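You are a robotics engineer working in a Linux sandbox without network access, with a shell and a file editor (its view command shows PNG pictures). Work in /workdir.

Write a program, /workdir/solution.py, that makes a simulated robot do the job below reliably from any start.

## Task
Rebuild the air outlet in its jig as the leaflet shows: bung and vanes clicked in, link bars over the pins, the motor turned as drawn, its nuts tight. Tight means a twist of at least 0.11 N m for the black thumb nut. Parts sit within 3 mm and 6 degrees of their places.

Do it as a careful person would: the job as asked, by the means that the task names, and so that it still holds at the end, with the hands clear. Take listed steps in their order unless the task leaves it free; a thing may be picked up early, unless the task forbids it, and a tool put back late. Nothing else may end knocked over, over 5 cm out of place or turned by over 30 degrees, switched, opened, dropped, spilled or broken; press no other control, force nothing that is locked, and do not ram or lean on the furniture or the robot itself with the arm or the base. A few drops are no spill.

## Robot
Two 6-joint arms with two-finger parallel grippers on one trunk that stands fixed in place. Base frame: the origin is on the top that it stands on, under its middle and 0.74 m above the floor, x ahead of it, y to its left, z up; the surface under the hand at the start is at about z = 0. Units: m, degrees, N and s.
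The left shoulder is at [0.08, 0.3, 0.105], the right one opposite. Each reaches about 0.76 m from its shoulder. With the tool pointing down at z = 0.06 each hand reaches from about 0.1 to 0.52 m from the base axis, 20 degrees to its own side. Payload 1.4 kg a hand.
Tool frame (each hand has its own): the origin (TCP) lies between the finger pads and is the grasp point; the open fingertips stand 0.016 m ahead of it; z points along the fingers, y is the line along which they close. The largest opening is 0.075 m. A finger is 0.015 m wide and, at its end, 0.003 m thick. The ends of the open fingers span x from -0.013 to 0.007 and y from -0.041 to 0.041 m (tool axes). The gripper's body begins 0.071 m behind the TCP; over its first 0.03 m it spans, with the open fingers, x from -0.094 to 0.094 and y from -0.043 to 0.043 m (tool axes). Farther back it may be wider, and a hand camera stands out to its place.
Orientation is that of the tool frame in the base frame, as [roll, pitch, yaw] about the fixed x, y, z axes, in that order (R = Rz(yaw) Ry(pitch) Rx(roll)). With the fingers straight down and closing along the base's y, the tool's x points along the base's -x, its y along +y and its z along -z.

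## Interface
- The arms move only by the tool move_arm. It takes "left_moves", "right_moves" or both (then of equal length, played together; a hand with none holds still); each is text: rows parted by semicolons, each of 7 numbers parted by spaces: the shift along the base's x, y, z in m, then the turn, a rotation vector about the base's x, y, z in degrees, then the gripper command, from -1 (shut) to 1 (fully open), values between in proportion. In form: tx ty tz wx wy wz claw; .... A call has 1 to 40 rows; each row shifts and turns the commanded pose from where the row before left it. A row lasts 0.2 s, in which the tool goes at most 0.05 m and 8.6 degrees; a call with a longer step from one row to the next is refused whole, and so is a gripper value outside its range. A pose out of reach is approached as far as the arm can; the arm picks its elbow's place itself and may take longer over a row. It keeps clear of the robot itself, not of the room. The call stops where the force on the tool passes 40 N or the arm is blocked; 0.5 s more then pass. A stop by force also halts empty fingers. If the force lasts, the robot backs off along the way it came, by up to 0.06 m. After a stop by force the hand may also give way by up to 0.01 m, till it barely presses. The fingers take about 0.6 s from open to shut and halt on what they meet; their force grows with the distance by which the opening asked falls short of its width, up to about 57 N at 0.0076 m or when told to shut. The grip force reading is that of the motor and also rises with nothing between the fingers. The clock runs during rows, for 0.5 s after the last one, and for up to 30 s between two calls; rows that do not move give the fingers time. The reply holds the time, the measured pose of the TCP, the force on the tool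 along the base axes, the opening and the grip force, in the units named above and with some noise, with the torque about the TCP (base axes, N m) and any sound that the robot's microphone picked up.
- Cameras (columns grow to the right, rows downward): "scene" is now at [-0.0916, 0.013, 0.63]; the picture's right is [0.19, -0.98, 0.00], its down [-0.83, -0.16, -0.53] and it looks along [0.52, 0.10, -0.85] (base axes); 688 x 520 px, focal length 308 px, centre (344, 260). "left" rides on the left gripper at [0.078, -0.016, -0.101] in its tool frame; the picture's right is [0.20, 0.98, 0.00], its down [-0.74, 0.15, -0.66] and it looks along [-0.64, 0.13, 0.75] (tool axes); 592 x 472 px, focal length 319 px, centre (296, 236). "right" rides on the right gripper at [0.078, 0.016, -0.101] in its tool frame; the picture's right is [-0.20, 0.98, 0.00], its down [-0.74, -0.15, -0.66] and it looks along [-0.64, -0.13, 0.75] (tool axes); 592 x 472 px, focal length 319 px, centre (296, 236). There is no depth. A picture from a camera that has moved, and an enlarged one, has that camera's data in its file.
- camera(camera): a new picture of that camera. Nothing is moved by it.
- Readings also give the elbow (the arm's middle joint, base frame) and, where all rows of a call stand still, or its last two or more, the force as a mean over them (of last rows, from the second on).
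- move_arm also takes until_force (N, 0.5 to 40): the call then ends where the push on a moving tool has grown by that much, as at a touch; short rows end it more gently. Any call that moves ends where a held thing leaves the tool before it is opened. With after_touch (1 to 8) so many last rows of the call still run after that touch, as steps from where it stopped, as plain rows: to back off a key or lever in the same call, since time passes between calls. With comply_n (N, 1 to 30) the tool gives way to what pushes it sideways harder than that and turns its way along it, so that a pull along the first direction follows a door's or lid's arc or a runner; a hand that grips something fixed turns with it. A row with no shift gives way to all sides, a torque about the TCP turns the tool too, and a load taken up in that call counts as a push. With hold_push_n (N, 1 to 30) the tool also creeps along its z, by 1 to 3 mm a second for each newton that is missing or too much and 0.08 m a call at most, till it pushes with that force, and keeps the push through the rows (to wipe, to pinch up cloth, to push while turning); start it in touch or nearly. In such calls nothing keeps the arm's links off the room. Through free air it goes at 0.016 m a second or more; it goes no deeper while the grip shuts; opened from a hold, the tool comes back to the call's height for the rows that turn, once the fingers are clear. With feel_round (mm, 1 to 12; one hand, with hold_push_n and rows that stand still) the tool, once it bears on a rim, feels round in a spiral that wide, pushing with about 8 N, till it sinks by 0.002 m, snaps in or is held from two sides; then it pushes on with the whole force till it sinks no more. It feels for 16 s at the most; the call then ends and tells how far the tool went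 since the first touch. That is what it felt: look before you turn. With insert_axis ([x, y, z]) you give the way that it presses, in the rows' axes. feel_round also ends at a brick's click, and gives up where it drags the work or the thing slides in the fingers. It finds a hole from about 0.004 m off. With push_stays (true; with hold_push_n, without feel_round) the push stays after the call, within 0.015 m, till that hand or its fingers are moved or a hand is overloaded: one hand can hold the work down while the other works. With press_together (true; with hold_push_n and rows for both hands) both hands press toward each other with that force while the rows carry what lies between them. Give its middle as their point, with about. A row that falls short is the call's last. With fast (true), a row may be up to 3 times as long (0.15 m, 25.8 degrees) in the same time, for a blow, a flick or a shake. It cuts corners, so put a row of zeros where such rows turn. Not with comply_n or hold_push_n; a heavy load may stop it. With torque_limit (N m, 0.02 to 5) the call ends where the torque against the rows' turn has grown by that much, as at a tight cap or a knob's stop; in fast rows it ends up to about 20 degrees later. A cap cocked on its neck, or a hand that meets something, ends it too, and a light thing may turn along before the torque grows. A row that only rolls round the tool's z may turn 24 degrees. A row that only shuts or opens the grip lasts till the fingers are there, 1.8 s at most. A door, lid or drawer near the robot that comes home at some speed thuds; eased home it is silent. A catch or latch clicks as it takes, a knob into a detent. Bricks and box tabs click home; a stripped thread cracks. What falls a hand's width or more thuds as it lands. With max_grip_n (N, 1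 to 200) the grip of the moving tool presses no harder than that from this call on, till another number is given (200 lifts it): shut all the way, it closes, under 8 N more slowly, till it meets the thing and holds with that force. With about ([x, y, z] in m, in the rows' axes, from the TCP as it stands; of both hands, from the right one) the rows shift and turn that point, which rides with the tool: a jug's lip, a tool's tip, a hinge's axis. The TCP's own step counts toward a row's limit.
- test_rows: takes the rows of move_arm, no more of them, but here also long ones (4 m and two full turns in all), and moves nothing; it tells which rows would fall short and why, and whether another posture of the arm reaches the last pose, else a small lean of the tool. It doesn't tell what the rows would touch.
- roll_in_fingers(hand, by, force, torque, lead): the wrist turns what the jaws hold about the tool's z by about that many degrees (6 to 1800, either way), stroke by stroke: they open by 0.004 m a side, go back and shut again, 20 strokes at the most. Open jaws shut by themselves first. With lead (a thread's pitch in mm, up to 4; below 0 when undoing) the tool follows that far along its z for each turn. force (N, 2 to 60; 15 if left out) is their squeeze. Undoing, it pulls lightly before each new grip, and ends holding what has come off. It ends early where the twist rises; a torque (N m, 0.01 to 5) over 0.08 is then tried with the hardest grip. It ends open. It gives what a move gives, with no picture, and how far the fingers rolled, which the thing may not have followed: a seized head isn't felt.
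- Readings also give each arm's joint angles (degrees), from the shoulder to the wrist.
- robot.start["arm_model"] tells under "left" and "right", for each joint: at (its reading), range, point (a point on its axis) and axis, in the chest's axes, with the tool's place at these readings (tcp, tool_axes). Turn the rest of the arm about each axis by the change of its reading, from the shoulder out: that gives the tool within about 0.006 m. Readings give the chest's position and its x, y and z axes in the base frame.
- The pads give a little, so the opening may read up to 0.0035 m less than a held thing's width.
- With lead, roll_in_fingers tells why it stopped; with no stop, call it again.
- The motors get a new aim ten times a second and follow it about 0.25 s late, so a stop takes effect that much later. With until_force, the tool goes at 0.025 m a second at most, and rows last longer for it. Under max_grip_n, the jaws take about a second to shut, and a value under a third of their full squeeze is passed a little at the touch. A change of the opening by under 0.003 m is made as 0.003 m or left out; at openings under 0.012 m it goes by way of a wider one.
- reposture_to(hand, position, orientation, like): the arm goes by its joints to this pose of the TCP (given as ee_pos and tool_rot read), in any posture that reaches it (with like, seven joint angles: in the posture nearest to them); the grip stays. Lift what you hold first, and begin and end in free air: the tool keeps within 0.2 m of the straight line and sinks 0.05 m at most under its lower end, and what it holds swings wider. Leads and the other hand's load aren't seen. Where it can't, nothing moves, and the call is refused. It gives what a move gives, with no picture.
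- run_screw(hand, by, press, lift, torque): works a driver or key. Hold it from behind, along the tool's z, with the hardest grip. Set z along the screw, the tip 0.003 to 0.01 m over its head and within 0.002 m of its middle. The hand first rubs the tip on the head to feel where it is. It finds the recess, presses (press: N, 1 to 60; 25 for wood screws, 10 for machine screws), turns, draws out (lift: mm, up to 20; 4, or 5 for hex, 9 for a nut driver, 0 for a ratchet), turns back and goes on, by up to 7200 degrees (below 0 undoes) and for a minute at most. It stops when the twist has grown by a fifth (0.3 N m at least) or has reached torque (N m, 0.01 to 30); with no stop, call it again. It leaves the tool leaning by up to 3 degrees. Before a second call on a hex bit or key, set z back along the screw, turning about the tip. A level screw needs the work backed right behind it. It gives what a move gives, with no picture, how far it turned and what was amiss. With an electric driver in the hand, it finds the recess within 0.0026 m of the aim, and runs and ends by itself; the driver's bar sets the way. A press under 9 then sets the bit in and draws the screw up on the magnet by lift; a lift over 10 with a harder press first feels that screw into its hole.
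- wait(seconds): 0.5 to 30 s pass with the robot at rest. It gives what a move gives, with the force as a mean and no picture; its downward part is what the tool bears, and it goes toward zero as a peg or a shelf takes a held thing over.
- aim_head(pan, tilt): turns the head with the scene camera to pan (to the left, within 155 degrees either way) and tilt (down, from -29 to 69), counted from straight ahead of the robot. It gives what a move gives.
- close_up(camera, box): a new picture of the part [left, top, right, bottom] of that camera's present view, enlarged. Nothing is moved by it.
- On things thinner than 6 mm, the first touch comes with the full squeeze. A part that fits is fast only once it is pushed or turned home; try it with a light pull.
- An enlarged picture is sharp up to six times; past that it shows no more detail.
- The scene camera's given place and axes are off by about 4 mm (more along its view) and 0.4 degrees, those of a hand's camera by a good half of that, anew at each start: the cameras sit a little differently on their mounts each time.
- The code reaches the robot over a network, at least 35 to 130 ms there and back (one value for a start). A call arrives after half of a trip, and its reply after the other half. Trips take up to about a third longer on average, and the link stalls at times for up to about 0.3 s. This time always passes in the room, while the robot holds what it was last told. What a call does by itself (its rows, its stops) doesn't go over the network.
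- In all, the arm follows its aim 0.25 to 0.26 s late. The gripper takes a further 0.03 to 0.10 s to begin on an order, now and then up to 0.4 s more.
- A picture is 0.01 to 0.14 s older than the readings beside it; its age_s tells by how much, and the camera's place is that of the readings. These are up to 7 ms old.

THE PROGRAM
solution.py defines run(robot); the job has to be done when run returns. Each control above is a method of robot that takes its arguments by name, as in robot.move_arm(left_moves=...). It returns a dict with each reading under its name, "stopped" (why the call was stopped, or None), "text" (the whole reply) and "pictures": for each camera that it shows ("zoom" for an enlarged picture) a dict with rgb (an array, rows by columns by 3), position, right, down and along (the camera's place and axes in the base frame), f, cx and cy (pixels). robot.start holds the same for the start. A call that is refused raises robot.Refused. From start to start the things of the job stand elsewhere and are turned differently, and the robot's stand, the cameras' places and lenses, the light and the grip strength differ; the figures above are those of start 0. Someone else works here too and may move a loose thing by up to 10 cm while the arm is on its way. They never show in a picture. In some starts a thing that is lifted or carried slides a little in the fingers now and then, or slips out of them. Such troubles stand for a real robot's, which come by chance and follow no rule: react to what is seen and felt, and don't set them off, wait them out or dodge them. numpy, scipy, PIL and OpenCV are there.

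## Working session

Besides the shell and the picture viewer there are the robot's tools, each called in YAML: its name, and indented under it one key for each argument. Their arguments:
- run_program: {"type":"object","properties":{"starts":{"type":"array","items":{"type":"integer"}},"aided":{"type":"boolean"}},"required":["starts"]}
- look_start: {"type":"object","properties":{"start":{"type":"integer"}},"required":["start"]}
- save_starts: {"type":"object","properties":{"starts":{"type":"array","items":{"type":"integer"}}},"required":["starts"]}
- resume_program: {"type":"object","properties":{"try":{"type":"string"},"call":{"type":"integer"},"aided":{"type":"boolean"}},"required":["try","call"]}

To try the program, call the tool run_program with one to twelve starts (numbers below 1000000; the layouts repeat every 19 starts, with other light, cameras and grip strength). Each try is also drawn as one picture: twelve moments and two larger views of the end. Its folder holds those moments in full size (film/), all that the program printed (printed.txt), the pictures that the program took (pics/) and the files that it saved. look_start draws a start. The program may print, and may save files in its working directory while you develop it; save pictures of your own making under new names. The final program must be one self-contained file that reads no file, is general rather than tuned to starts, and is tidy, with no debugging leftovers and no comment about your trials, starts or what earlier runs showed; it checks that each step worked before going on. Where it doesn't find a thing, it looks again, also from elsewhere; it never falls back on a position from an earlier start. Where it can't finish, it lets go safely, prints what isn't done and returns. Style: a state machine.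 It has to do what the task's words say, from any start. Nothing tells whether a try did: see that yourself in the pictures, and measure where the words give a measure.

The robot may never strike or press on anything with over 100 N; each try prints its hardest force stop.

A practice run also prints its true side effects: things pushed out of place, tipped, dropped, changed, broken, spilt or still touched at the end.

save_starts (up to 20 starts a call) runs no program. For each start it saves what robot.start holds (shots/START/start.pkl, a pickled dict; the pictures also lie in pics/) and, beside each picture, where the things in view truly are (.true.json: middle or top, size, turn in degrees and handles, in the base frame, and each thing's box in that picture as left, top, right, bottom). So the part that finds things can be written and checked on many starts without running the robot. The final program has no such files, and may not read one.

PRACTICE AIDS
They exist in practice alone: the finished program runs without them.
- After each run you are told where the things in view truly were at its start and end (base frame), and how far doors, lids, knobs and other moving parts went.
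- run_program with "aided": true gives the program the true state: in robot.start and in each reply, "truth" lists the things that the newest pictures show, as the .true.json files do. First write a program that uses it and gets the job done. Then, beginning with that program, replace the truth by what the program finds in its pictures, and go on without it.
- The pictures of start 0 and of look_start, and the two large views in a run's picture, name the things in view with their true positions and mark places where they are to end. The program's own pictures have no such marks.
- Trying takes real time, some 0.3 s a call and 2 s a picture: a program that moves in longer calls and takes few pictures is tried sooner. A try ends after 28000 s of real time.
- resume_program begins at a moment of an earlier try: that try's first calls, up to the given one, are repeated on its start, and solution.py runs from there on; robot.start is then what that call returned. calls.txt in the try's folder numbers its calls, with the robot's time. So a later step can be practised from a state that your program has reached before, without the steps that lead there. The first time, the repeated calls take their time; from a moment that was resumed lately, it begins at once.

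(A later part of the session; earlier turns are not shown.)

```bash
cd /workdir; cat src/f_kinds.py src/g_world.py src/i_scout.py
```

```text
# ----------------------------------------------------- kinds of things, ways to hold them

def hand(point, yaw=0.0, tilt=0.0):
    """A tool pose that points down, but for a tilt ahead about the line along which it closes."""
    return pose(point, rot(EZ * yaw) @ rot(-EY * tilt) @ np.diag([-1.0, 1.0, -1.0]))


class Grasp:
    """The pads meet at a point of the part, some depth ahead of the TCP (mm, degrees).

    Where that leaves only the very tips, the hand goes down by touch before it shuts.
    """

    def __init__(self, point, depth, yaw, tilt, width, cost, roll=0, flat=True):
        self.width, self.cost, self.flat, self.by_touch = width * MM, cost, flat, depth > 14
        self.pads = pose(np.multiply(point, MM)) @ turn(EX, roll * DEG) @ hand((0, 0, 0), yaw * DEG, tilt * DEG)
        self.pose = self.pads @ shift(z=-depth * MM)
        self.opening = np.clip(self.width + 18 * MM, 34 * MM, 66 * MM)

    def spares(self, shape):
        """Whether the shut fingers keep off a shape of the part."""
        balls = finger_balls(self.width)
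        return shape.distance(apply(self.pose, balls[:, :3]), balls[:, 3]).min() > 1 * MM


class Kind:
    """What is known beforehand of a kind of thing.

    downs: the ways in which it can lie, the usual one first.  turns: how many turns about
    its z look alike.  entry: how far over its seat it first meets the work.  push: the most
    that it is pushed home with (N).  plain: the share of its outline that a good view shows.
    askew: by how many degrees it may seem to lean when it lies flat.
    """

    def __init__(self, name, model, count, downs=(-EZ,), turns=1, grasps=(), entry=0.0, push=0, clicks=False,
                 plain=0.76, askew=6):
        self.name, self.model, self.count, self.push, self.clicks, self.plain = name, model, count, push, clicks, plain
        self.grasps, self.entry, self.round, self.askew = list(grasps), entry * MM, turns > 2, askew * DEG
        self.symmetries = flat_pose(0, 0, 0, np.arange(turns) * 2 * np.pi / turns)
        corners = model.shape.triangles.reshape(-1, 3)
        self.corners = corners[ConvexHull(corners).vertices]
        self.dots = np.r_[dots(model.shape, 50)[0], self.corners[::len(self.corners) // 16 + 1]]
        self.middle, self.size = (corners.min(0) + corners.max(0)) / 2, np.ptp(corners, axis=0).max()
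        self.rests = []
        for down in unit(downs):
            axis = EY if abs(down[2]) > 0.99 else unit(np.cross(down, -EZ))
            rest = turn(axis, np.arccos(-down[2]))
            self.rests.append(shift(*-apply(rest, self.middle)[:2], -apply(rest, self.corners)[:, 2].min()) @ rest)

    def squared(self, placed):
        """The pose of a round thing spun till its y is level."""
        return placed @ turn(EZ, np.arctan2(placed[2, 1], placed[2, 0])) if self.round else placed

    def sits(self, placed, seat, distance, angle):
        """Whether a pose is near a seat, in any of the turns that look alike."""
        if self.round:
            placed = placed @ turn(EZ, -yaw_of(inv(seat) @ placed))
        return any(close_to(placed @ alike, seat, distance, angle) for alike in self.symmetries)

    def laid(self, placed):
        """The pose turned into one of the ways to lie, if it is nearly in one."""
        for rest in self.rests:
            up = self.squared(placed)[:3, :3] @ rest[2, :3]
            if up[2] > np.cos(self.askew):
                middle = apply(placed, self.middle)
                return pose(middle, rot(np.cross(up, EZ))) @ pose(-middle) @ placed
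        return placed

    def doubt(self, placed, *values):
        """Covariance in own axes of errors of the middle along and about the base's axes (mm, degrees)."""
        change = adjoint(pose(self.middle))
        return change @ spread(*values, of=placed) @ change.T

    def around(self, placed, margin):
        """Points that enclose the thing with a margin."""
        ways = np.r_[np.eye(3), -np.eye(3)]
        return (apply(placed, self.corners)[:, None] + margin * ways).reshape(-1, 3)


def loaded_rack(holders):
    vanes = [("black|grey", 2, dots(join(BLADE.at(t) for t in holders), 60))] if holders else []
    return Model(RACK.shape + join(VANE_BODY.at(t) for t in holders), *RACK.patches, *vanes)


TILTS = list(range(-180, 180, 15))
FRAMES = Kind("frame", FRAME, 1)
LEAFLETS = Kind("leaflet", LEAFLET, 1)
RACKS = Kind("vane board", loaded_rack(HOLDERS), 2)
RAIL_BOARDS = Kind("link board", RAILS, 1, turns=2)
TRAYS = Kind("motor board", TRAY, 1)
BUNGS = Kind("bung", BUNG, 1, (-EZ, (-4, 0, 1), (-2, 0, -1), EZ), 24,
             [Grasp((0, 0, 21 + 2 * abs(np.sin(t * DEG))), 11, 0, t, 16, abs(t - 7.5) / 30, flat=False) for t in TILTS],
             10.6, 33, True)
VANES = Kind("vane", VANE, 8, ((0, 14, 1), (0, -14, 1)), 1,
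             [Grasp((-4, 0, 39), 7, yaw, t, 3.2, abs(t - 12) / 25 + yaw / 180)
              for yaw in (0, 180) for t in range(-20, 51, 5)]
             + [Grasp((-4, 0, 31), 14.5 if abs(t) >= 60 else 9, yaw, t, 56, 9, flat=False)
                for yaw in (90, -90) for t in TILTS if abs(t) <= 120]
             + [grasp for yaw in (90, -90) for t in TILTS
                if (grasp := Grasp((0, 0, -8), 12.5, yaw, t, 16.5, 8, flat=False)).spares(VANE_BODY)],
             10.4, 29, True, plain=0.68)
BARS = Kind("link bar", BAR, 2, (-EZ,), 2,
            [Grasp((0, y, 5.5 + abs(t) / 25), 12, -90, t, 12, abs(t - 5) / 30 + abs(y - 3) / 25)
             for y in (3, -35, 41) for t in range(-25, 46, 10)], 14, 13, plain=0.92, askew=20)
MOTORS = Kind("motor", MOTOR, 1, (-EZ, EZ), 1,
              [Grasp((0, -2.9, 19.5), 11, yaw, t, 40.7, abs(t) / 30) for yaw in (0, 180) for t in range(-24, 41, 8)]
              + [grasp for yaw in range(0, 360, 12) for t in range(-24, 41, 8)
                 if (grasp := Grasp((0, 0, 19.5), 11, yaw, t, 35, 1 + abs(t) / 30, flat=False)).spares(PLUG + EARS)],
              14.2, 9, plain=0.6)
NUTS = Kind("nut", NUT, 2, (-EX, EZ, -EZ), 24,
            [Grasp((0, 0, 18.5), 11, 0, t, 18, 0, flat=False) for t in TILTS + [-48, -51, -54, -67, 132, 129, 126, 113]]
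            + [Grasp((0, 0, 11.5), 11, 0, t, 23, 2, roll) for roll in (90, -90) for t in (0, 7.5)], 9.3, 5)
BOARD_KINDS = (RACKS, RAIL_BOARDS, TRAYS)
KINDS = (FRAMES, LEAFLETS, *BOARD_KINDS, BARS, MOTORS, BUNGS, NUTS, VANES)

# The leaflet's steps, in their order: what goes where in the frame's axes.
# A nut is put on where its thread begins, and wound down from there.
THREAD = 3.5
LEAFLET_STEPS = (
    [("drain bung", BUNGS, shift(*np.r_[DRAIN, DECK - 10.6] * MM))]
    + [("vane %d" % (k + 1), VANES, shift(0, y * MM, DECK * MM)) for k, y in enumerate(SLOTS)]
    + [("link bar %d" % (k + 1), BARS, shift(PIN * MM, np.mean(SLOTS[4 * k:4 * k + 4]) * MM, (DECK + 40) * MM))
       for k in (0, 1)]
    + [("motor", MOTORS, shift(*np.r_[WELL, DECK - 11] * MM))]
    + [("nut %d" % (k + 1), NUTS, shift(x * MM, WELL[1] * MM, (DECK + EAR - 11 + THREAD) * MM))
       for k, x in enumerate(STUDS)])

# ------------------------------------------------------------------------ the world

class Thing:
    """Something on the table; its pose is None while it isn't known.

    A vane that still stands on its board knows that board and its holder there.
    What has strayed may lie in any way.
    """

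    def __init__(self, kind, board=None, holder=None):
        self.kind, self.board, self.holder = kind, board, holder
        self.pose = None
        self.fitted = self.fast = self.strayed = False

    @property
    def middle(self):
        return apply(self.pose, self.kind.middle)

    def shape(self):
        return (RACK if self.kind is RACKS else self.kind.model).shape.at(self.pose)


class World:
    """The things of the job, and a map of the table in cells."""

    CELL = 0.02
    XS, YS = np.arange(0.02, 0.85, CELL), np.arange(-0.96, 0.97, CELL)
    CELLS = np.stack([*np.meshgrid(XS, YS, indexing="ij"), np.zeros((len(XS), len(YS)))], -1)
    LEVELS = np.array([0, 5, 8, 17, DECK]) * MM

    def __init__(self):
        self.things = [Thing(kind) for kind in KINDS if kind is not VANES for _ in range(kind.count)]
        self.things += [Thing(VANES, board, holder) for board in self.lost(RACKS) for holder in HOLDERS]
        self.table, self.bare = np.zeros((2,) + self.CELLS.shape[:2], bool)
        self.interest = np.ones(self.table.shape)

    def known(self, *kinds):
        return [thing for thing in self.things if thing.kind in (kinds or KINDS) and thing.pose is not None]

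    def lost(self, *kinds):
        return [thing for thing in self.things if thing.kind in (kinds or KINDS) and thing.pose is None
                and not thing.board]

    @property
    def frame(self):
        return self.things[0].pose

    def clicked_in(self):
        return [thing for thing in self.things if thing.fast]

    def model(self, thing):
        """What a thing looks like: the frame with what is fast in it, a board with the vanes still on it."""
        if thing.kind is FRAMES and self.clicked_in():
            parts = join(part.shape() for part in self.clicked_in()).at(inv(thing.pose))
            return Model(FRAME.shape + parts, *FRAME.patches)
        if thing.kind is RACKS:
            return loaded_rack([vane.holder for vane in self.things if vane.board is thing])
        return FALLEN_VANE if thing.kind is VANES and thing.strayed and not thing.fitted else thing.kind.model

    def shapes(self, without=(), near=None, within=0.2):
        """The known things as obstacles; given a point, only those round it."""
        return join(thing.shape().mute() for thing in self.known() if thing not in without and (
            near is None or np.linalg.norm(thing.middle - near) < within + thing.kind.size / 2))

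    def move(self, thing, placed):
        """Gives a thing its pose, or None, and with a board the vanes on it."""
        thing.pose = placed
        for vane in self.things:
            if vane.board is thing:
                vane.pose = None if placed is None else placed @ vane.holder

    def admit(self, thing, placed):
        """Puts a thing where it was seen, unless another stands there.  Parts within a board were misjudged."""
        kind = thing.kind
        shape, middle = kind.model.shape.at(placed), apply(placed, kind.middle)
        apart = 0.012 if kind is VANES else min(0.025 + 0.1 * kind.size, 0.035)
        if any(np.linalg.norm(other.middle - middle) < apart for other in self.known(kind)):
            return False
        rivals = [other for other in self.known() if not other.board
                  and min(shape.distance(apply(other.pose, other.kind.dots)).min(),
                          other.shape().distance(apply(placed, kind.dots)).min()) < -3 * MM]
        if kind.grasps and rivals:
            return False
        for other in rivals:
            if not other.fitted and other.kind is not FRAMES:
                self.move(other, None)
        self.move(thing, placed)
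        return True

    def forget(self, thing, round_):
        """Notes that a thing is not where it was, and must be somewhere round a point."""
        self.move(thing, None)
        thing.strayed = True
        self.interest = 0.02 + np.exp(-0.5 * np.sum((self.CELLS - round_)[..., :2] ** 2, 2) / 0.1 ** 2)

    def settle(self, kind, placed, eye):
        """Moves a pose along the line of sight till it rests on what is under it."""
        placed = kind.laid(kind.squared(placed))
        way = apply(placed, kind.middle) - eye
        low = apply(placed, kind.corners)[:, 2].min()
        ground = join(thing.shape() for thing in self.known(FRAMES, *BOARD_KINDS))
        for height in sorted(self.LEVELS, key=lambda z: abs(z - low)) if kind.grasps else [0]:
            moved = pose(way * (height - low) / way[2]) @ placed
            gap = ground.distance(apply(moved, kind.dots)).min()
            if not kind.grasps or (gap > -2 * MM and (height == 0 or gap < 2 * MM)):
                return moved
        return placed

    def walls(self):
        """How far the table is known to reach: ahead, to the right and to the left."""
        xs, ys = (values[self.table.sum(axis) >= 5] for axis, values in ((1, self.XS), (0, self.YS)))
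        return xs.max(initial=0.66), ys.min(initial=-0.46), ys.max(initial=0.46)

    def inside(self, points, margin=0.08):
        """Which points lie on the table, or so little beyond what is known of it."""
        far, right, left = self.walls()
        x, y = points[..., 0], points[..., 1]
        return (x > 0.01) & (x < far + margin) & (y > right - margin) & (y < left + margin)

    def note_table(self, picture):
        """Notes which cells a picture shows, and which of them as bare table."""
        seen = apply(inv(picture.pose), self.CELLS)
        pixels = picture.project(seen)
        shown = picture.shows(pixels, 3) & (picture.sample(pixels, picture.covered)[..., 0] == 0)
        shown &= np.linalg.norm(seen, axis=2) < picture.f / 250
        table = shown & (picture.sample(pixels, picture.colour("table", 1))[..., 0] > 0.7)
        self.table |= table
        self.bare = np.where(shown, table, self.bare)
        self.interest *= 1 - 0.9 * shown * sharpness(seen, picture.f)

    def free_spots(self, without):
        """Middles of bare patches of the table, with the room round each."""
        points = self.CELLS + (0, 0, 0.004)
        gone = without.shape().distance(points) < 0.015
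        room = np.minimum(ndimage.distance_transform_edt(np.pad(self.bare | gone, 1))[1:-1, 1:-1] * self.CELL,
                          self.shapes([without]).distance(points, most=0.12))
        return self.CELLS[room > 0.055], room[room > 0.055]


def sharpness(seen, f):
    """How well a camera makes out small things at some points in its axes, from 0 to 1."""
    return np.minimum(1, (f / 850 / np.linalg.norm(seen, axis=-1)) ** 3)




# -------------------------------------------------------------------- finding things

class Scout:
    """Finds things in the cameras' pictures and keeps the world up to date."""

    def __init__(self, world, arms):
        self.world, self.arms = world, arms

    def hide_robot(self, picture):
        for middles, radii in [arm.balls() for arm in self.arms] + [(MAST_BALLS[:, :3], MAST_BALLS[:, 3])]:
            picture.hide_balls(middles, radii)
        return picture

    def obstacles(self, picture, thing, placed):
        """What may hide a thing, in the camera's axes."""
        company = [other for other in self.world.things if thing in (other, other.board)]
        shape = self.world.shapes(company, apply(placed, thing.kind.middle))
        if thing.kind is RAIL_BOARDS:
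            shape += join(BAR_BODY.mute().at(placed @ seat) for seat in RAIL_SEATS)
        return shape.at(inv(picture.pose))

    def take_bearings(self, eye, picture, without=()):
        """Corrects an arm's calibration by the frame, if its picture shows that."""
        world = self.world
        if world.frame is None:
            return False
        obstacles = world.shapes([world.things[0], *world.clicked_in(), *without], world.frame[:3, 3], 0.3)
        return eye.find_frame(picture, world.model(world.things[0]), world.frame, obstacles.at(inv(picture.pose)))

    def fit(self, picture, thing, guesses, doubts, expected):
        """The best pose of a thing near one of some guesses, or None.  Less is asked of what was expected there."""
        kind, model, to_camera = thing.kind, self.world.model(thing), inv(picture.pose)
        share, count = (0.1, 20) if expected else (0.4, 50) if kind.size > 0.3 else (0.7, 20)
        best, placed = None, None
        for guess in guesses:
            obstacles = self.obstacles(picture, thing, guess)
            fit = locate(model, picture, to_camera @ guess, kind.doubt(guess, *doubts), obstacles)
            fit.share = picture.sees(apply(fit.pose, kind.dots), obstacles).mean()
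            fit.striking = kind in BOARD_KINDS and fit.share > 0.25 and fit.support + fit.colour > 1.55
            fit.merit -= fit.share < share and not fit.striking
            if best is None or fit.merit > best.merit:
                best, placed = fit, picture.pose @ fit.pose
                if kind.round:
                    placed = placed @ turn(EZ, -as_six(inv(guess) @ placed)[5])
        support = best.support + 0.2 * expected
        plain = best.share >= share and support > kind.plain and support + best.colour > 1.05
        return placed if best.count >= count and (plain or best.striking) else None

    def check(self, eye, thing, margin, *doubts, flip=False):
        """Looks whether a thing is near where it is thought to be, and notes just where."""
        whole = thing.board or thing
        picture = eye.look((whole if flip else thing).kind.around((whole if flip else thing).pose, margin))
        if thing.fitted:
            self.take_bearings(eye, picture)
        guesses = [whole.pose]
        if flip and len(whole.kind.symmetries) == 1:
            guesses.append(pose(whole.middle) @ turn(EZ, np.pi) @ pose(-whole.middle) @ whole.pose)
        placed = self.fit(picture, whole, guesses, doubts, True)
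        if placed is not None:
            self.world.move(whole, placed if thing.fitted or thing.board else thing.kind.laid(placed))
        return placed is not None

    def survey(self, eye):
        """Takes a picture and looks all over it for what is missing.  Tells whether it shows the frame."""
        world, picture = self.world, eye.look()
        framed = eye.arm and self.take_bearings(eye, picture)
        world.note_table(self.hide_robot(picture))
        in_view = picture.covered
        for kind in KINDS:
            for thing in world.lost(kind):
                grounds = (*BOARD_KINDS, FRAMES) if thing.strayed else BOARD_KINDS
                others = [other.shape() for other in world.known() if not (kind.grasps and other.kind in grounds)]
                others += [JIG_RIM.at(other.pose) for other in world.known(FRAMES)]
                others += [BASE_PLATE.at(arm.chain.foot) for arm in self.arms]
                picture.covered = in_view.copy()
                picture.mask(join(others).at(inv(picture.pose)), 4 * MM)
                if not self.spot(eye, picture, thing):
                    break
        return framed

    def fallen(self, middle, lean, origin):
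        """All turns of a vane that leans by some degrees to either side: its colours don't tell them apart."""
        return [self.world.settle(VANES, flat_pose(*middle, yaw * DEG) @ turn(EX, side * DEG) @ pose(-VANES.middle),
                                  origin) for yaw in range(0, 360, 30) for side in (lean, -lean)]

    def spot(self, eye, picture, thing):
        """Scans a picture for a thing's colours, and takes a closer look at the likeliest places."""
        world, kind, origin = self.world, thing.kind, picture.pose[:3, 3]
        rests = kind.rests[:1]
        if thing.strayed and kind.grasps:
            rests = [shift(z=height * MM) @ rest for rest in kind.rests for height in (0, DECK)]
        found = [hit for rest in rests for hit in scan(world.model(thing), picture, rest, world.inside)
                 if kind is not LEAFLETS or abs(yaw_of(hit[1])) < 50 * DEG]
        found = [guess for score, guess in sorted(found, key=lambda hit: -hit[0])[:12] if score > 0.45]
        for _ in range(3):
            if not found:
                break
            middle = apply(found[0], kind.middle)
            same = [np.linalg.norm(apply(guess, kind.middle) - middle) < 0.4 * kind.size for guess in found]
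            guesses = [world.settle(kind, guess, origin) for guess, near in zip(found, same) if near][:4]
            found = [guess for guess, near in zip(found, same) if not near]
            close = picture if kind.size > 0.3 else self.hide_robot(eye.look(kind.around(guesses[0], 0.03), 5))
            width, swivel = 3 + 40 * kind.size, 3 + 0.3 / kind.size
            rounds = [(guesses, tilt) for tilt in ((1, 12) if kind.grasps else (1,))]
            if kind is VANES:
                rounds = ((self.fallen(middle, lean, origin), 9) for lean in (86, 57, 28))
            for guesses, tilt in rounds:
                placed = self.fit(close, thing, guesses, (width, width, 4, tilt, tilt, swivel), False)
                if placed is not None and world.admit(thing, world.settle(kind, placed, origin)):
                    return True
        return False
```

```bash
cd /workdir; cat src/h_plan.py src/c_models.py
```

```text
# ------------------------------------------------------------------------- planning

def spacing(middles, radii, others, other_radii):
    """The narrowest gap between two sets of balls."""
    squares = (np.sum(middles ** 2, -1)[..., None] + np.sum(others ** 2, -1)[..., None, :]
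               - 2 * middles @ others.swapaxes(-1, -2))
    return (np.sqrt(np.abs(squares)) - radii[:, None] - other_radii).min((-1, -2))


class Space:
    """The room that one arm has among the things, the walls and the rest of the robot."""

    MARGIN, FLOOR = 0.018, 0.06
    NO_LOAD = np.zeros((0, 4))
    SIGHT = unit((-78, 0, 101))
    # Among an arm's balls: those of its foot and upper arm, those of its hand, those that the robot
    # itself guards, and how much slimmer it takes the links, the gripper, the camera and the fingers.
    TRUNK, HAND, GUARDED = slice(7), slice(15, None), np.r_[7:28, 28:88:5]
    SLIMMER = np.repeat([12, 0, 25, 3], [15, 9, 4, 60]) * MM

    def __init__(self, world, arm, other, posture, without=(), caution=1.0):
        self.arm, self.chain, self.caution = arm, arm.chain, caution
        far, right, left = world.walls()
        middles, radii = other.chain.balls(posture, other.gap)
        balls = np.r_[np.c_[middles, radii][radii > 0.012], [(*other.chain.tool(posture)[:3, 3], 0.05)],
                      MAST_BALLS + (0, 0, 0, 0.008)]
        self.solids = join([world.shapes(without), solid((far + 0.02, -2, 0), (2, 2, 2)),
                            solid((-2, -2, 0), (2, right, 2)), solid((-2, left, 0), (2, 2, 2))]
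                           + [BASE_PLATE.at(a.chain.foot) for a in (arm, other)]
                           + [solid(ball[:3] - ball[3], ball[:3] + ball[3], ball[3]) for ball in balls])

    def clearance(self, q, gap, load=NO_LOAD, floor=0.0):
        """How far postures keep from everything; the farther from the fingertips, the more is allowed for."""
        middles, radii = self.chain.balls(q, gap, load)
        own = spacing(middles[..., self.HAND, :], radii[self.HAND], middles[..., self.TRUNK, :], radii[self.TRUNK])
        middles, radii = middles[..., 3:, :], radii[3:]
        radii = radii + max(self.caution, -0.2) * np.minimum(0.35 * radii, 6 * MM) - 0.5 * MM
        return np.min([self.solids.distance(middles, radii).min(-1), (middles[..., 2] - radii).min(-1) - floor,
                       own, self.leeway(q)], 0)

    def leeway(self, q):
        """How far postures keep from where the robot, going by its readings, would turn the arm aside."""
        middles, radii = self.arm.motors.balls(q - self.arm.calibration.error(q, 0), OPEN / 2)
        outer = middles[..., self.GUARDED, :], (radii - self.SLIMMER)[self.GUARDED]
        guard = spacing(*outer, GUARD_BALLS[:, :3], GUARD_BALLS[:, 3])
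        own = spacing(outer[0][..., 4:, :], outer[1][4:], middles[..., self.TRUNK, :], radii[self.TRUNK] + 0.016)
        return np.minimum(guard, own) - 0.003 - 0.011 * self.caution

    def rate(self, tools, grasps, rise):
        """The cost of some grasps at tool poses, to be left backward when empty and upward when loaded.

        Postures like those in which the arm has just had a mishap cost more.
        """
        stages = np.array([tools, tools @ shift(z=-0.03), shift(z=rise) @ tools, standoff(tools)])
        q, room = self.chain.solve(stages)
        room = room.min(0)
        ok = room > 3 * DEG
        cost = np.full(ok.shape, np.inf)
        openings, widths = (np.broadcast_to(x, ok.shape)[ok] for x in zip(*((g.opening, g.width) for g in grasps)))
        clear = np.full(ok.sum(), 0.03)
        for stage, gap in ((0, openings), (0, widths), (1, openings), (2, widths)):
            left = clear > 0
            clear[left] = np.minimum(clear[left], self.clearance(q[stage][ok][left], gap[left]))
        reach = np.linalg.norm(tools[ok][:, :2, 3] - self.chain.points[0, :2], axis=1)
        slant = np.arccos(-tools[ok][:, 2, :3] @ self.SIGHT)
        room = np.minimum(room[ok], self.arm.motors.solve(stages[:, ok])[1].min(0))
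        excess = np.array([1 - clear / (4 * MM), 1 - room / (15 * DEG), 7 * (reach - 0.35), slant / (15 * DEG) - 4])
        cost[ok] = np.where(clear > 0, np.maximum(0, excess).sum(0), np.inf)
        for posture in self.arm.mishaps:
            cost += 2 * np.exp(-np.sum((q[0] - posture) ** 2, -1) / (25 * DEG) ** 2)
        return cost

    def viewpoints(self):
        """Postures, clear of everything, from which to look round."""
        x, y, _ = self.chain.points[0]
        q, room = self.chain.solve(np.array([
            hand((x + reach * np.cos(bearing), y + reach * np.sin(bearing), height), bearing + yaw * DEG, tilt * DEG)
            for bearing in np.arange(-90, 91, 15) * DEG for reach in (0.16, 0.24, 0.32, 0.42)
            for height, tilt in ((0.125, -5), (0.15, 8), (0.21, 24)) for yaw in (-80, -40, 0, 40, 80)]))
        q = q[room > 5 * DEG]
        return q[self.clearance(q, OPEN, floor=self.FLOOR) > self.MARGIN + 0.005]

    def raised(self, q):
        """Postures over a given one, the higher ones tipped up as far as need be."""
        tool, jacobian = self.chain.jacobian(q)
        goals = [[pose(tool[:3, 3] + (0, 0, up), rot(-tip * DEG * jacobian[3:, 1]) @ tool[:3, :3])
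                  for tip in (0, 8, 16, 25, 35, 50)] for up in (0.025, 0.05, 0.08, 0.11, 0.15)]
        found, room = self.chain.solve(np.array(goals))
        return [row[ok][0] for row, ok in zip(found, room > 4 * DEG) if ok.any()]

    def route(self, goal, gap, load):
        """Postures through which the arm gets to a goal, well clear of everything, or None."""
        floor = self.FLOOR
        ends = np.array([self.arm.true_angles(), goal])
        tips = self.chain.tool(ends)[:, :3, 3]
        draws = ends[0] + RANDOM.choice([0, 0.5, 1], (150, 1)) * (ends[1] - ends[0])
        draws += RANDOM.normal((0, -12, 0, -5, 0, 0), (12, 12, 15, 12, 8, 15), draws.shape) * DEG
        draws = np.clip(draws, *(self.chain.range + (0.1, -0.1)).T)
        draws = draws[(draws[:, 2] > 35 * DEG) & (self.clearance(draws, gap, load, floor) > self.MARGIN)]
        nodes = np.array([*ends, *self.raised(ends[0]), *self.raised(ends[1]), *draws[:50]])
        lengths = np.linalg.norm((nodes[:, None] - nodes) * (1, 1.2, 1, 0.6, 0.5, 0.3), axis=2) + 0.05

        def free(a, b, share):
            qs = np.linspace(a, b, int(np.abs(b - a).max() / (2 * DEG)) + 3)
            away = np.linalg.norm(self.chain.tool(qs)[:, None, :3, 3] - tips, axis=2)
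            for height, start, slope in ((floor, above, 0.6), (-1, beside, 0.3)):
                need = np.minimum(self.MARGIN, (start - 2 * MM + slope * away).min(1))
                if np.any(self.clearance(qs, gap, load, height) < np.where(need > 0, share * need, need)):
                    return False
            return True

        above, beside = self.clearance(ends, gap, load, floor), self.clearance(ends, gap, load, -1)
        for share in (1, 0.3):
            graph, known = lengths.copy(), set()
            for _ in range(250):
                before = dijkstra(graph, indices=1, return_predecessors=True)[1]
                if before[0] < 0:
                    break
                way = [0]
                while way[-1] != 1:
                    way.append(before[way[-1]])
                for a, b in zip(way, way[1:]):
                    if (a, b) not in known and not free(nodes[a], nodes[b], share):
                        graph[a, b] = graph[b, a] = 0
                        break
                    known.add((a, b))
                else:
                    return nodes[way]
        return None


def standoff(tools):
    """From where a part is first looked at before it is taken."""
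    return shift(z=0.022) @ tools @ shift(z=-0.025)


class Move:
    """One carry: which arm takes a part how, and where it puts it or which other arm takes it how."""

    def __init__(self, arm, grasp, taken, put, final, taker, cost):
        self.arm, self.grasp, self.taken, self.put = arm, grasp, taken, put
        self.final, self.taker, self.cost = final, taker, cost


def plan_move(world, spaces, thing, seat, hold=None):
    """The first carry of the cheapest way to bring a part to its seat, or None.

    Where no grasp suits both places, the part is set down on the way, once or more.
    A fallen vane can't be stood on the table, so it goes from hand to hand in the air.
    A part in the hand goes on as it is held.
    """
    kind = thing.kind
    groups = [(space, kind.grasps, np.array([grasp.pose for grasp in kind.grasps])) for space in spaces]
    groups += [(space, [hold.grasp], inv(hold.pose)[None]) for space in spaces if hold and space.arm is hold.arm]
    ways = [(space.arm, grasp) for space, grasps, _ in groups for grasp in grasps]
    own = np.array([grasp.cost / 2 for _, grasp in ways])

    def rate(places, rise):
        """For each place and way: the cost, and the turn of the part that gives it."""
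        costs = np.concatenate([space.rate(places[:, None, None] @ kind.symmetries[:, None] @ tools, grasps, rise)
                                for space, grasps, tools in groups], 2)
        return costs.min(1) + own, costs.argmin(1)

    (start,), (start_turn,) = rate(thing.pose[None], 0.02)
    if hold:
        start = np.r_[np.full(len(ways) - 1, np.inf), 0]
    places, ahead, meetings = seat[None], np.zeros(1), {}
    costs, turns = rate(places, kind.entry + 0.012)
    if kind is VANES and np.isfinite(start).any() and (start + costs[0] + own).min() > 8:
        takers = dict(zip(spaces, costs[0, :2 * len(kind.grasps)].reshape(2, -1).copy()))
        offers = []
        for giver, grasps, tools in groups:
            taker, = (space for space in spaces if space is not giver)
            grasp = kind.grasps[takers[taker].argmin()]
            offers += [(cost + takers[taker].min(), place, (taker.arm, grasp))
                       for cost, place in zip(*meeting_places(giver, grasps, tools, taker, grasp))]
        for way, (cost, *meeting) in enumerate(offers):
            if cost < costs[0, way] + own[way]:
                costs[0, way], meetings[way] = cost, meeting
    if np.isfinite(start).any() and (start + costs[0]).min() > 3.5:
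        spots, spot_costs = relay_places(world, thing)
        for batch in spots:
            more = rate(batch, 0.02)
            places, costs, turns = np.r_[places, batch], np.r_[costs, more[0]], np.r_[turns, more[1]]
        spot_costs = np.r_[0, spot_costs] + 2.5
        ahead = np.r_[ahead, spot_costs[1:] + (50 if hold else np.inf)]
        for _ in range(3):
            holding = (costs + ahead[:, None]).min(0)
            holding[2 * len(kind.grasps):] = np.inf
            ahead[1:] = np.minimum(ahead, spot_costs + (costs + holding).min(1))[1:]
    total = start + costs + ahead[:, None]
    place, way = np.unravel_index(total.argmin(), total.shape)
    if not np.isfinite(total.min()):
        return None
    put, taker = places[place] @ kind.symmetries[turns[place, way]], None
    if place == 0 and way in meetings:
        put, taker = meetings[way]
    return Move(*ways[way], kind.symmetries[start_turn[way]], put, place == 0 and not taker, taker, total.min())


def meeting_places(giver, grasps, tools, taker, grasp):
    """For each way of holding a vane, the cost and pose of the best place in the air for the other hand to take it."""
    places = np.array([flat_pose(x, y, 0.17, yaw * DEG) @ turn(EX, lean * DEG) @ pose(-VANES.middle)
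                       for x, y in ((0.22, 0), (0.3, 0.06), (0.3, -0.06))
                       for yaw in range(0, 360, 15) for lean in range(-75, 76, 15)])
    taking = taker.rate(places @ grasp.pose, [grasp], 0)
    best = np.argsort(taking)[:120]
    places = places[best]
    costs = giver.rate(places[:, None] @ tools, grasps, 0) + taking[best, None]
    place, way = np.nonzero(np.isfinite(costs))
    hands = [space.chain.balls(space.chain.solve(places[place] @ held)[0], gap) for space, held, gap in (
        (giver, tools[way], np.array([g.opening for g in grasps])[way]), (taker, grasp.pose, grasp.opening))]
    room = spacing(*hands[0], *hands[1])
    costs[place, way] += np.where(room > 8 * MM, np.maximum(0, 1 - room / 0.03), np.inf)
    return costs.min(0), places[costs.argmin(0)]


def relay_places(world, thing):
    """Poses in which a part may be set down on bare table, spot by spot, and their costs."""
    kind = thing.kind
    points, room = world.free_spots(thing)
    merit = np.minimum(room, 0.1) - 0.15 * np.abs(np.hypot(points[:, 0] - 0.06, abs(points[:, 1]) - 0.3) - 0.28)
    merit -= 0.1 * np.abs(points[:, 1])
    others = world.shapes([thing])
    batches, costs = [], []
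    while len(points) and len(batches) < 8:
        best = merit.argmax()
        yaws = np.arange(0, 360, 30) * DEG
        found = [(flat_pose(*points[best], yaw) @ rest, 0.7 * k - 10 * merit[best] + 1)
                 for k, rest in enumerate(kind.rests)
                 for yaw in (yaws[:-(-12 // len(kind.symmetries))] if abs(rest[2, 2]) > 0.99 else yaws)]
        found = [(t, cost) for t, cost in found if others.distance(apply(t, kind.dots)).min() > 0.02]
        if found:
            batches.append(np.array([t for t, _ in found]))
            costs += [cost for _, cost in found]
        keep = np.linalg.norm(points - points[best], axis=1) > 0.09
        points, merit = points[keep], merit[keep]
    return batches, np.array(costs)

# ---------------------------------------------------------------- the parts (in mm)
# The frame's axes: origin on the table under its middle, x toward its back wall,
# y toward the drain hole, z up.

DECK = 21.0
SLOTS = (165, 127, 89, 51, -3, -41, -79, -117)
DRAIN = (-13.0, 203.0)
WELL = (0.0, -178.0)
STUDS = (27.0, -27.0)

FRAME_BODY = join([
    box(-43, 43, -225, 225, 5, DECK),
    loft([level(rectangle(32, 43, -140, 225), DECK), level(rectangle(40, 43, -140, 225), 39)]),
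    box(-43, -40, -140, 225, DECK, 25),
    box(-40, 34, -140, -137, DECK, 33),
    box(-52.7, 52.7, -253, 253, 0, 5),
    box(-50.4, 50.4, 226.4, 232.4, 5, 14),
    box(-50.4, 50.4, -232.4, -226.4, 5, 14)])
JIG_RIM = join([box(*x, -232, 232, 5, 14) for x in ((-51, -43), (43, 51))]
               + [box(-51, 51, *y, 5, 14) for y in ((-233, -225), (225, 233))])
SLOT_RIMS = [hole(rectangle(-8.5, 8.5, y - 2.5, y + 2.5), DECK) for y in SLOTS]
DRAIN_RIM = hole(circle(7.15, *DRAIN), DECK - 0.5)
WELL_RIM = hole(circle(17.75, *WELL, n=36), DECK - 0.5)
STUD_PINS = [lathe([(2, DECK), (2, 34), (1, 35.2)], x, WELL[1], n=12) for x in STUDS]
FRAME_LINES = join([
    FRAME_BODY.only(lambda x, y, z: (abs(y) > 224) & (abs(x) < 30) & (z > 3) & (abs(y) != 226.4)),
    FRAME_BODY.only(lambda x, y, z: (z > 38) & (x > 42.5)),
    box(-43, 43, -225, -142, 5, DECK).only(lambda x, y, z: (abs(x) > 42) & (z > 20))]).lines()
FRAME_FACES = FRAME_BODY.mute() + join(SLOT_RIMS + STUD_PINS) + DRAIN_RIM + WELL_RIM + FRAME_LINES
FRAME = Model(
    FRAME_FACES,
    ("white", 6, spots((-30, -15, 15, 26), np.linspace(-218, 218, 10), DECK)),
    ("white", 2, spots((0,), np.add.outer(SLOTS, (-10, 10)).ravel(), DECK)),
    ("hollow", 4, spots((-4, 4), SLOTS, DECK)),
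    ("hollow", 1, spots((-8, 8), (WELL[1] - 8, WELL[1] + 8), DECK)),
    ("hollow", 0.7, spots(DRAIN[:1], DRAIN[1:], DECK)),
    ("blue", 1, spots((-30, 0, 30), (-229.4, 229.4), 14)),
    ("table", 3, spots((-70,), np.linspace(-240, 240, 9), 0)),
    ("table|wood", 2, spots((95,), np.linspace(-240, 240, 9), 0)),
    ("table|wood", 3, spots((-30, 0, 30), (-272, 272), 0)))

# A vane's axes: origin under its collar, in the middle of the tongue; x toward its pin.
BLADE = prism(np.array([(22, 3), (24, 8), (24, 40), (6, 40), (2, 52), (-8, 56), (-22, 52), (-30, 40),
                        (-32, 30), (-26, 12), (-12, 3)], float), -1.6, 1.6).at(turn(EX, 90 * DEG))
PIN = 17.9
FLANGE = prism(rounded(13.85, 5.9, 2.8), 0, 2.9)
VANE_BODY = join([BLADE, FLANGE, lathe([(3.4, 37), (3.4, 40)], PIN, n=12),
                  lathe([(1.8, 40), (1.8, 51), (0.3, 54)], PIN, n=12)])
TONGUE = loft([level(rectangle(-x, x, -y, y), z)
               for x, y, z in ((7.1, 1.1, -10.4), (8.25, 2.25, -8), (8.25, 2.25, 0))])
VANE = Model(VANE_BODY + TONGUE, ("black|grey", 1, dots(VANE_BODY, 60)))
HALO = np.array([(30, 0, 8), (30, 0, 23), (30, 0, 38), (25, 0, 50), (9.5, 0, 53), (-8, 0, 62), (-25, 0, 57),
                 (-35, 0, 43), (-38, 0, 29), (-31, 0, 9), (-20, 0, 0), (-14, 0, -8), (0, 0, -17), (14, 0, -8),
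                 (22, 0, -3)]) * MM
FALLEN_VANE = Model(VANE.shape, *VANE.patches, ("black|grey", 0.2, dots(TONGUE, 16)),
                    ("table|white|wood", 1, (np.r_[HALO, HALO], np.repeat([EY, -EY], len(HALO), 0))))

# A link bar lies along its y.  The motor's ears lie along its x, its plug on its -y side.
BAR_BODY = box(-6, 6, -65, 65, 0, 8)
BAR = Model(BAR_BODY + join(hole(rounded(2.7, 2.7, 2, 0, y), 8) for y in (-57, -19, 19, 57)),
            ("teal", 1, dots(BAR_BODY, 60)))

EAR = 12.4
PLUG = box(-7.9, 7.9, -23.3, -15, 12.4, 21.3)
EARS = join(box(*sorted((16 * k, 33 * k)), -6.1, 6.1, 11, EAR) + hole(rounded(2.65, 2.65, 2, 27 * k), EAR)
            for k in (1, -1))
MOTOR = Model(
    join([lathe([(16.15, 0), (17.45, 1.7), (17.45, 21), (16.75, 22)], n=36), PLUG, EARS,
          hole(rectangle(-4, 4, -9, 13), 22, dark=False)]),
    ("blue", 2, spots((-5, 0, 5), (-21.5, -19), 21.4)),
    ("metal", 2, spots((-12, -7, 7, 12), (-10, 0, 10), 22)),
    ("metal", 1, spots((-31, -21, 21, 31), (-4, 4), EAR)),
    ("table|wood", 1, spots((-28, 28), (-20, 20), 6)))

# The bung and a nut stand on their origin, as they do when fitted.
BUNG_BODY = join([lathe([(5.5, 0), (7, 2.5), (7, 10.6)]), lathe([(11, 10.6), (11, 13.6)]),
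                  lathe([(8, 13.6), (8, 25), (7, 26)])])
BUNG = Model(BUNG_BODY, ("red", 1, dots(BUNG_BODY, 60)))
SLEEVE, HEAD = lathe([(5.5, 0), (5.5, 12)]), lathe([(8.95, 12), (8.95, 23)])
NUT = Model(SLEEVE + HEAD + hole(circle(2.25, n=12), 23),
            ("brass", 1, dots(lathe([(5.5, 0), (5.5, 8)]), 30)), ("black|grey", 1, dots(HEAD, 40)))

# The wooden boards that the parts come on, and the leaflet, which leans back.
HOLDERS = [shift(0, y * MM, 20 * MM) for y in (60, 20, -20, -60)]
RACK_BODY = box(-30, 30, -85, 85, 0, 8) + join(box(-13.8, 13.8, -7.8, 7.8, -12, 0).mute().at(t) for t in HOLDERS)
RACK = Model(RACK_BODY, ("wood", 3, spots((-24, 0, 24), (-78, -40, 0, 40, 78), 8)), rim(30, 85))
RAIL_SEATS = [shift(x * MM, 0, 17 * MM) for x in (-25, 25)]
RAILS = Model(box(-50, 50, -75, 75, 0, 8) + join(box(-45, 45, y - 5, y + 5, 8, 17) for y in (-40, 40)),
              ("wood|teal", 3, spots((-44, 0, 44), (-68, -20, 20, 68), 8)), rim(50, 75),
              ("teal", 1, spots((-25, 25), (-50, 0, 50), 25)))
COLLAR = (29.1, -31.2)
TRAY = Model(join([box(-55.4, 55.4, -75, 75, 0, 8), lathe([(12.1, 8), (12.1, 19.7)], *COLLAR),
                   hole(circle(7.4, *COLLAR), 19.7)]
                  + [lathe([(1.6, 8), (1.6, 15)], -32, y, n=8).mute() for y in (0, -48)]),
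             ("wood", 3, spots((-48, -16, 16, 48), (-68, -23, 23, 68), 8)), rim(55, 75))
LEAN = shift(z=3 * MM) @ turn(EY, -60 * DEG)
LEAFLET = Model(box(0, 297, -210, 210, -1, 0).at(LEAN) + box(60, 160, -210, 210, 0, 100).mute(),
                ("white", 3, tuple(p @ LEAN[:3, :3].T for p in
                                   spots((15, 90, 170, 240), np.linspace(-195, 195, 7), 2))),
                ("table", 2, spots((-18,), np.linspace(-200, 200, 9), 0)),
                ("table", 1, spots((10, 30), (-235, 235), 0)))

# A finger from its root to its tip: z, the near and far x, and the inner and outer y.
FINGER = [(-42, 6.7, -55, 2.3, 19.3), (-25, 6.5, -40.1, 1.4, 12.35), (-11.6, 6.75, -26.9, 0.27, 6.65),
          (4, 6.3, -14.6, -0.15, 4.4), (14.5, 6.1, -4.75, -0.1, 2.5), (16, 2.5, -4.5, 0.5, 2)]


def fingers(gap):
    """The gripper as its own camera sees it, in tool axes."""
    half = gap / MM / 2
    shape = box(-94, 14, -50, 50, -120, -59).mute()
    for side in (1, -1):
        shape += loft([level(rectangle(far, near, *sorted((side * (half + a), side * (half + b)))), z)
                       for z, near, far, a, b in FINGER]).only(lambda x, y, z: z > -38)
        shape += hull([(x, side * (half + y), z) for z, near, far, outer in
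                       ((-41, 7, -56, 20), (-52, 8, -94, 28), (-70, 8, -94, 28))
                       for x in (near, far) for y in (2, outer)])
    return shape



# Balls (x, y, z, radius) that cover the left arm's links when it stands upright, and its gripper.
LINK_BALLS = [
    [(0, 0, 35, 52), (20, 0, 105, 56)],
    [(20, 0, 165, 42), (20, 0, 220, 38), (20, 0, 275, 42), (20, 0, 325, 52), (20, 0, 369, 64)],
    [(-45, 0, 400, 62), (-40, 0, 480, 40), (-40, 0, 545, 40), (-40, 0, 614, 48)],
    [(-75, 0, 650, 38), (-90, 0, 688, 42)],
    [(-40, 0, 688, 40), (-40, -35, 688, 38)]]
GRIPPER_BALLS = [(x, y, -80, 23) for x in (-75, -43, -10) for y in (-29, 0, 29)] + [
    (-44, 0, -108, 38), (5, 0, -112, 20), (40, -8, -112, 20), (84, -16, -108, 29)]
BASE_PLATE = box(-36, 36, -100, 100, 0, 8)
MAST_BALLS = np.array([(0, 0, 20, 55), (0, 0, 65, 48)] + [(-k * 13, 0, 75 + k * 38, 30) for k in range(1, 13)]) * MM

# The robot turns an arm aside before it enters these balls round the mast and the arms' feet.
GUARD_BALLS = np.r_[MAST_BALLS + (0, 0, 0, 15 * MM), MAST_BALLS[:1] + (0, 0, 0, 24 * MM),
                    np.array([(60, foot + y, 44, 53) for foot in (-300, 300) for y in range(-80, 81, 40)]) * MM]


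def finger_balls(gap):
    """Balls (m) that fill both fingers, in tool axes."""
    table = np.array(FINGER[:-1])
    table = np.r_[[(-56, 8, -94, 2, 28)], table]
    balls = []
    for z, n in ((14.7, 3), (9.5, 3), (4, 4), (-4, 4), (-12, 4), (-25, 4), (-39, 4), (-54, 4)):
        near, far, inner, outer = (np.interp(z, table[:, 0], column) for column in table.T[1:])
        r = (outer - inner) / 2
        balls += [(x, side * (gap / MM / 2 + inner + r), z, r)
                  for x in np.linspace(near - r, far + r, n) for side in (1, -1)]
    return np.array(balls) * MM


FINGER_BALLS = finger_balls(0)
```

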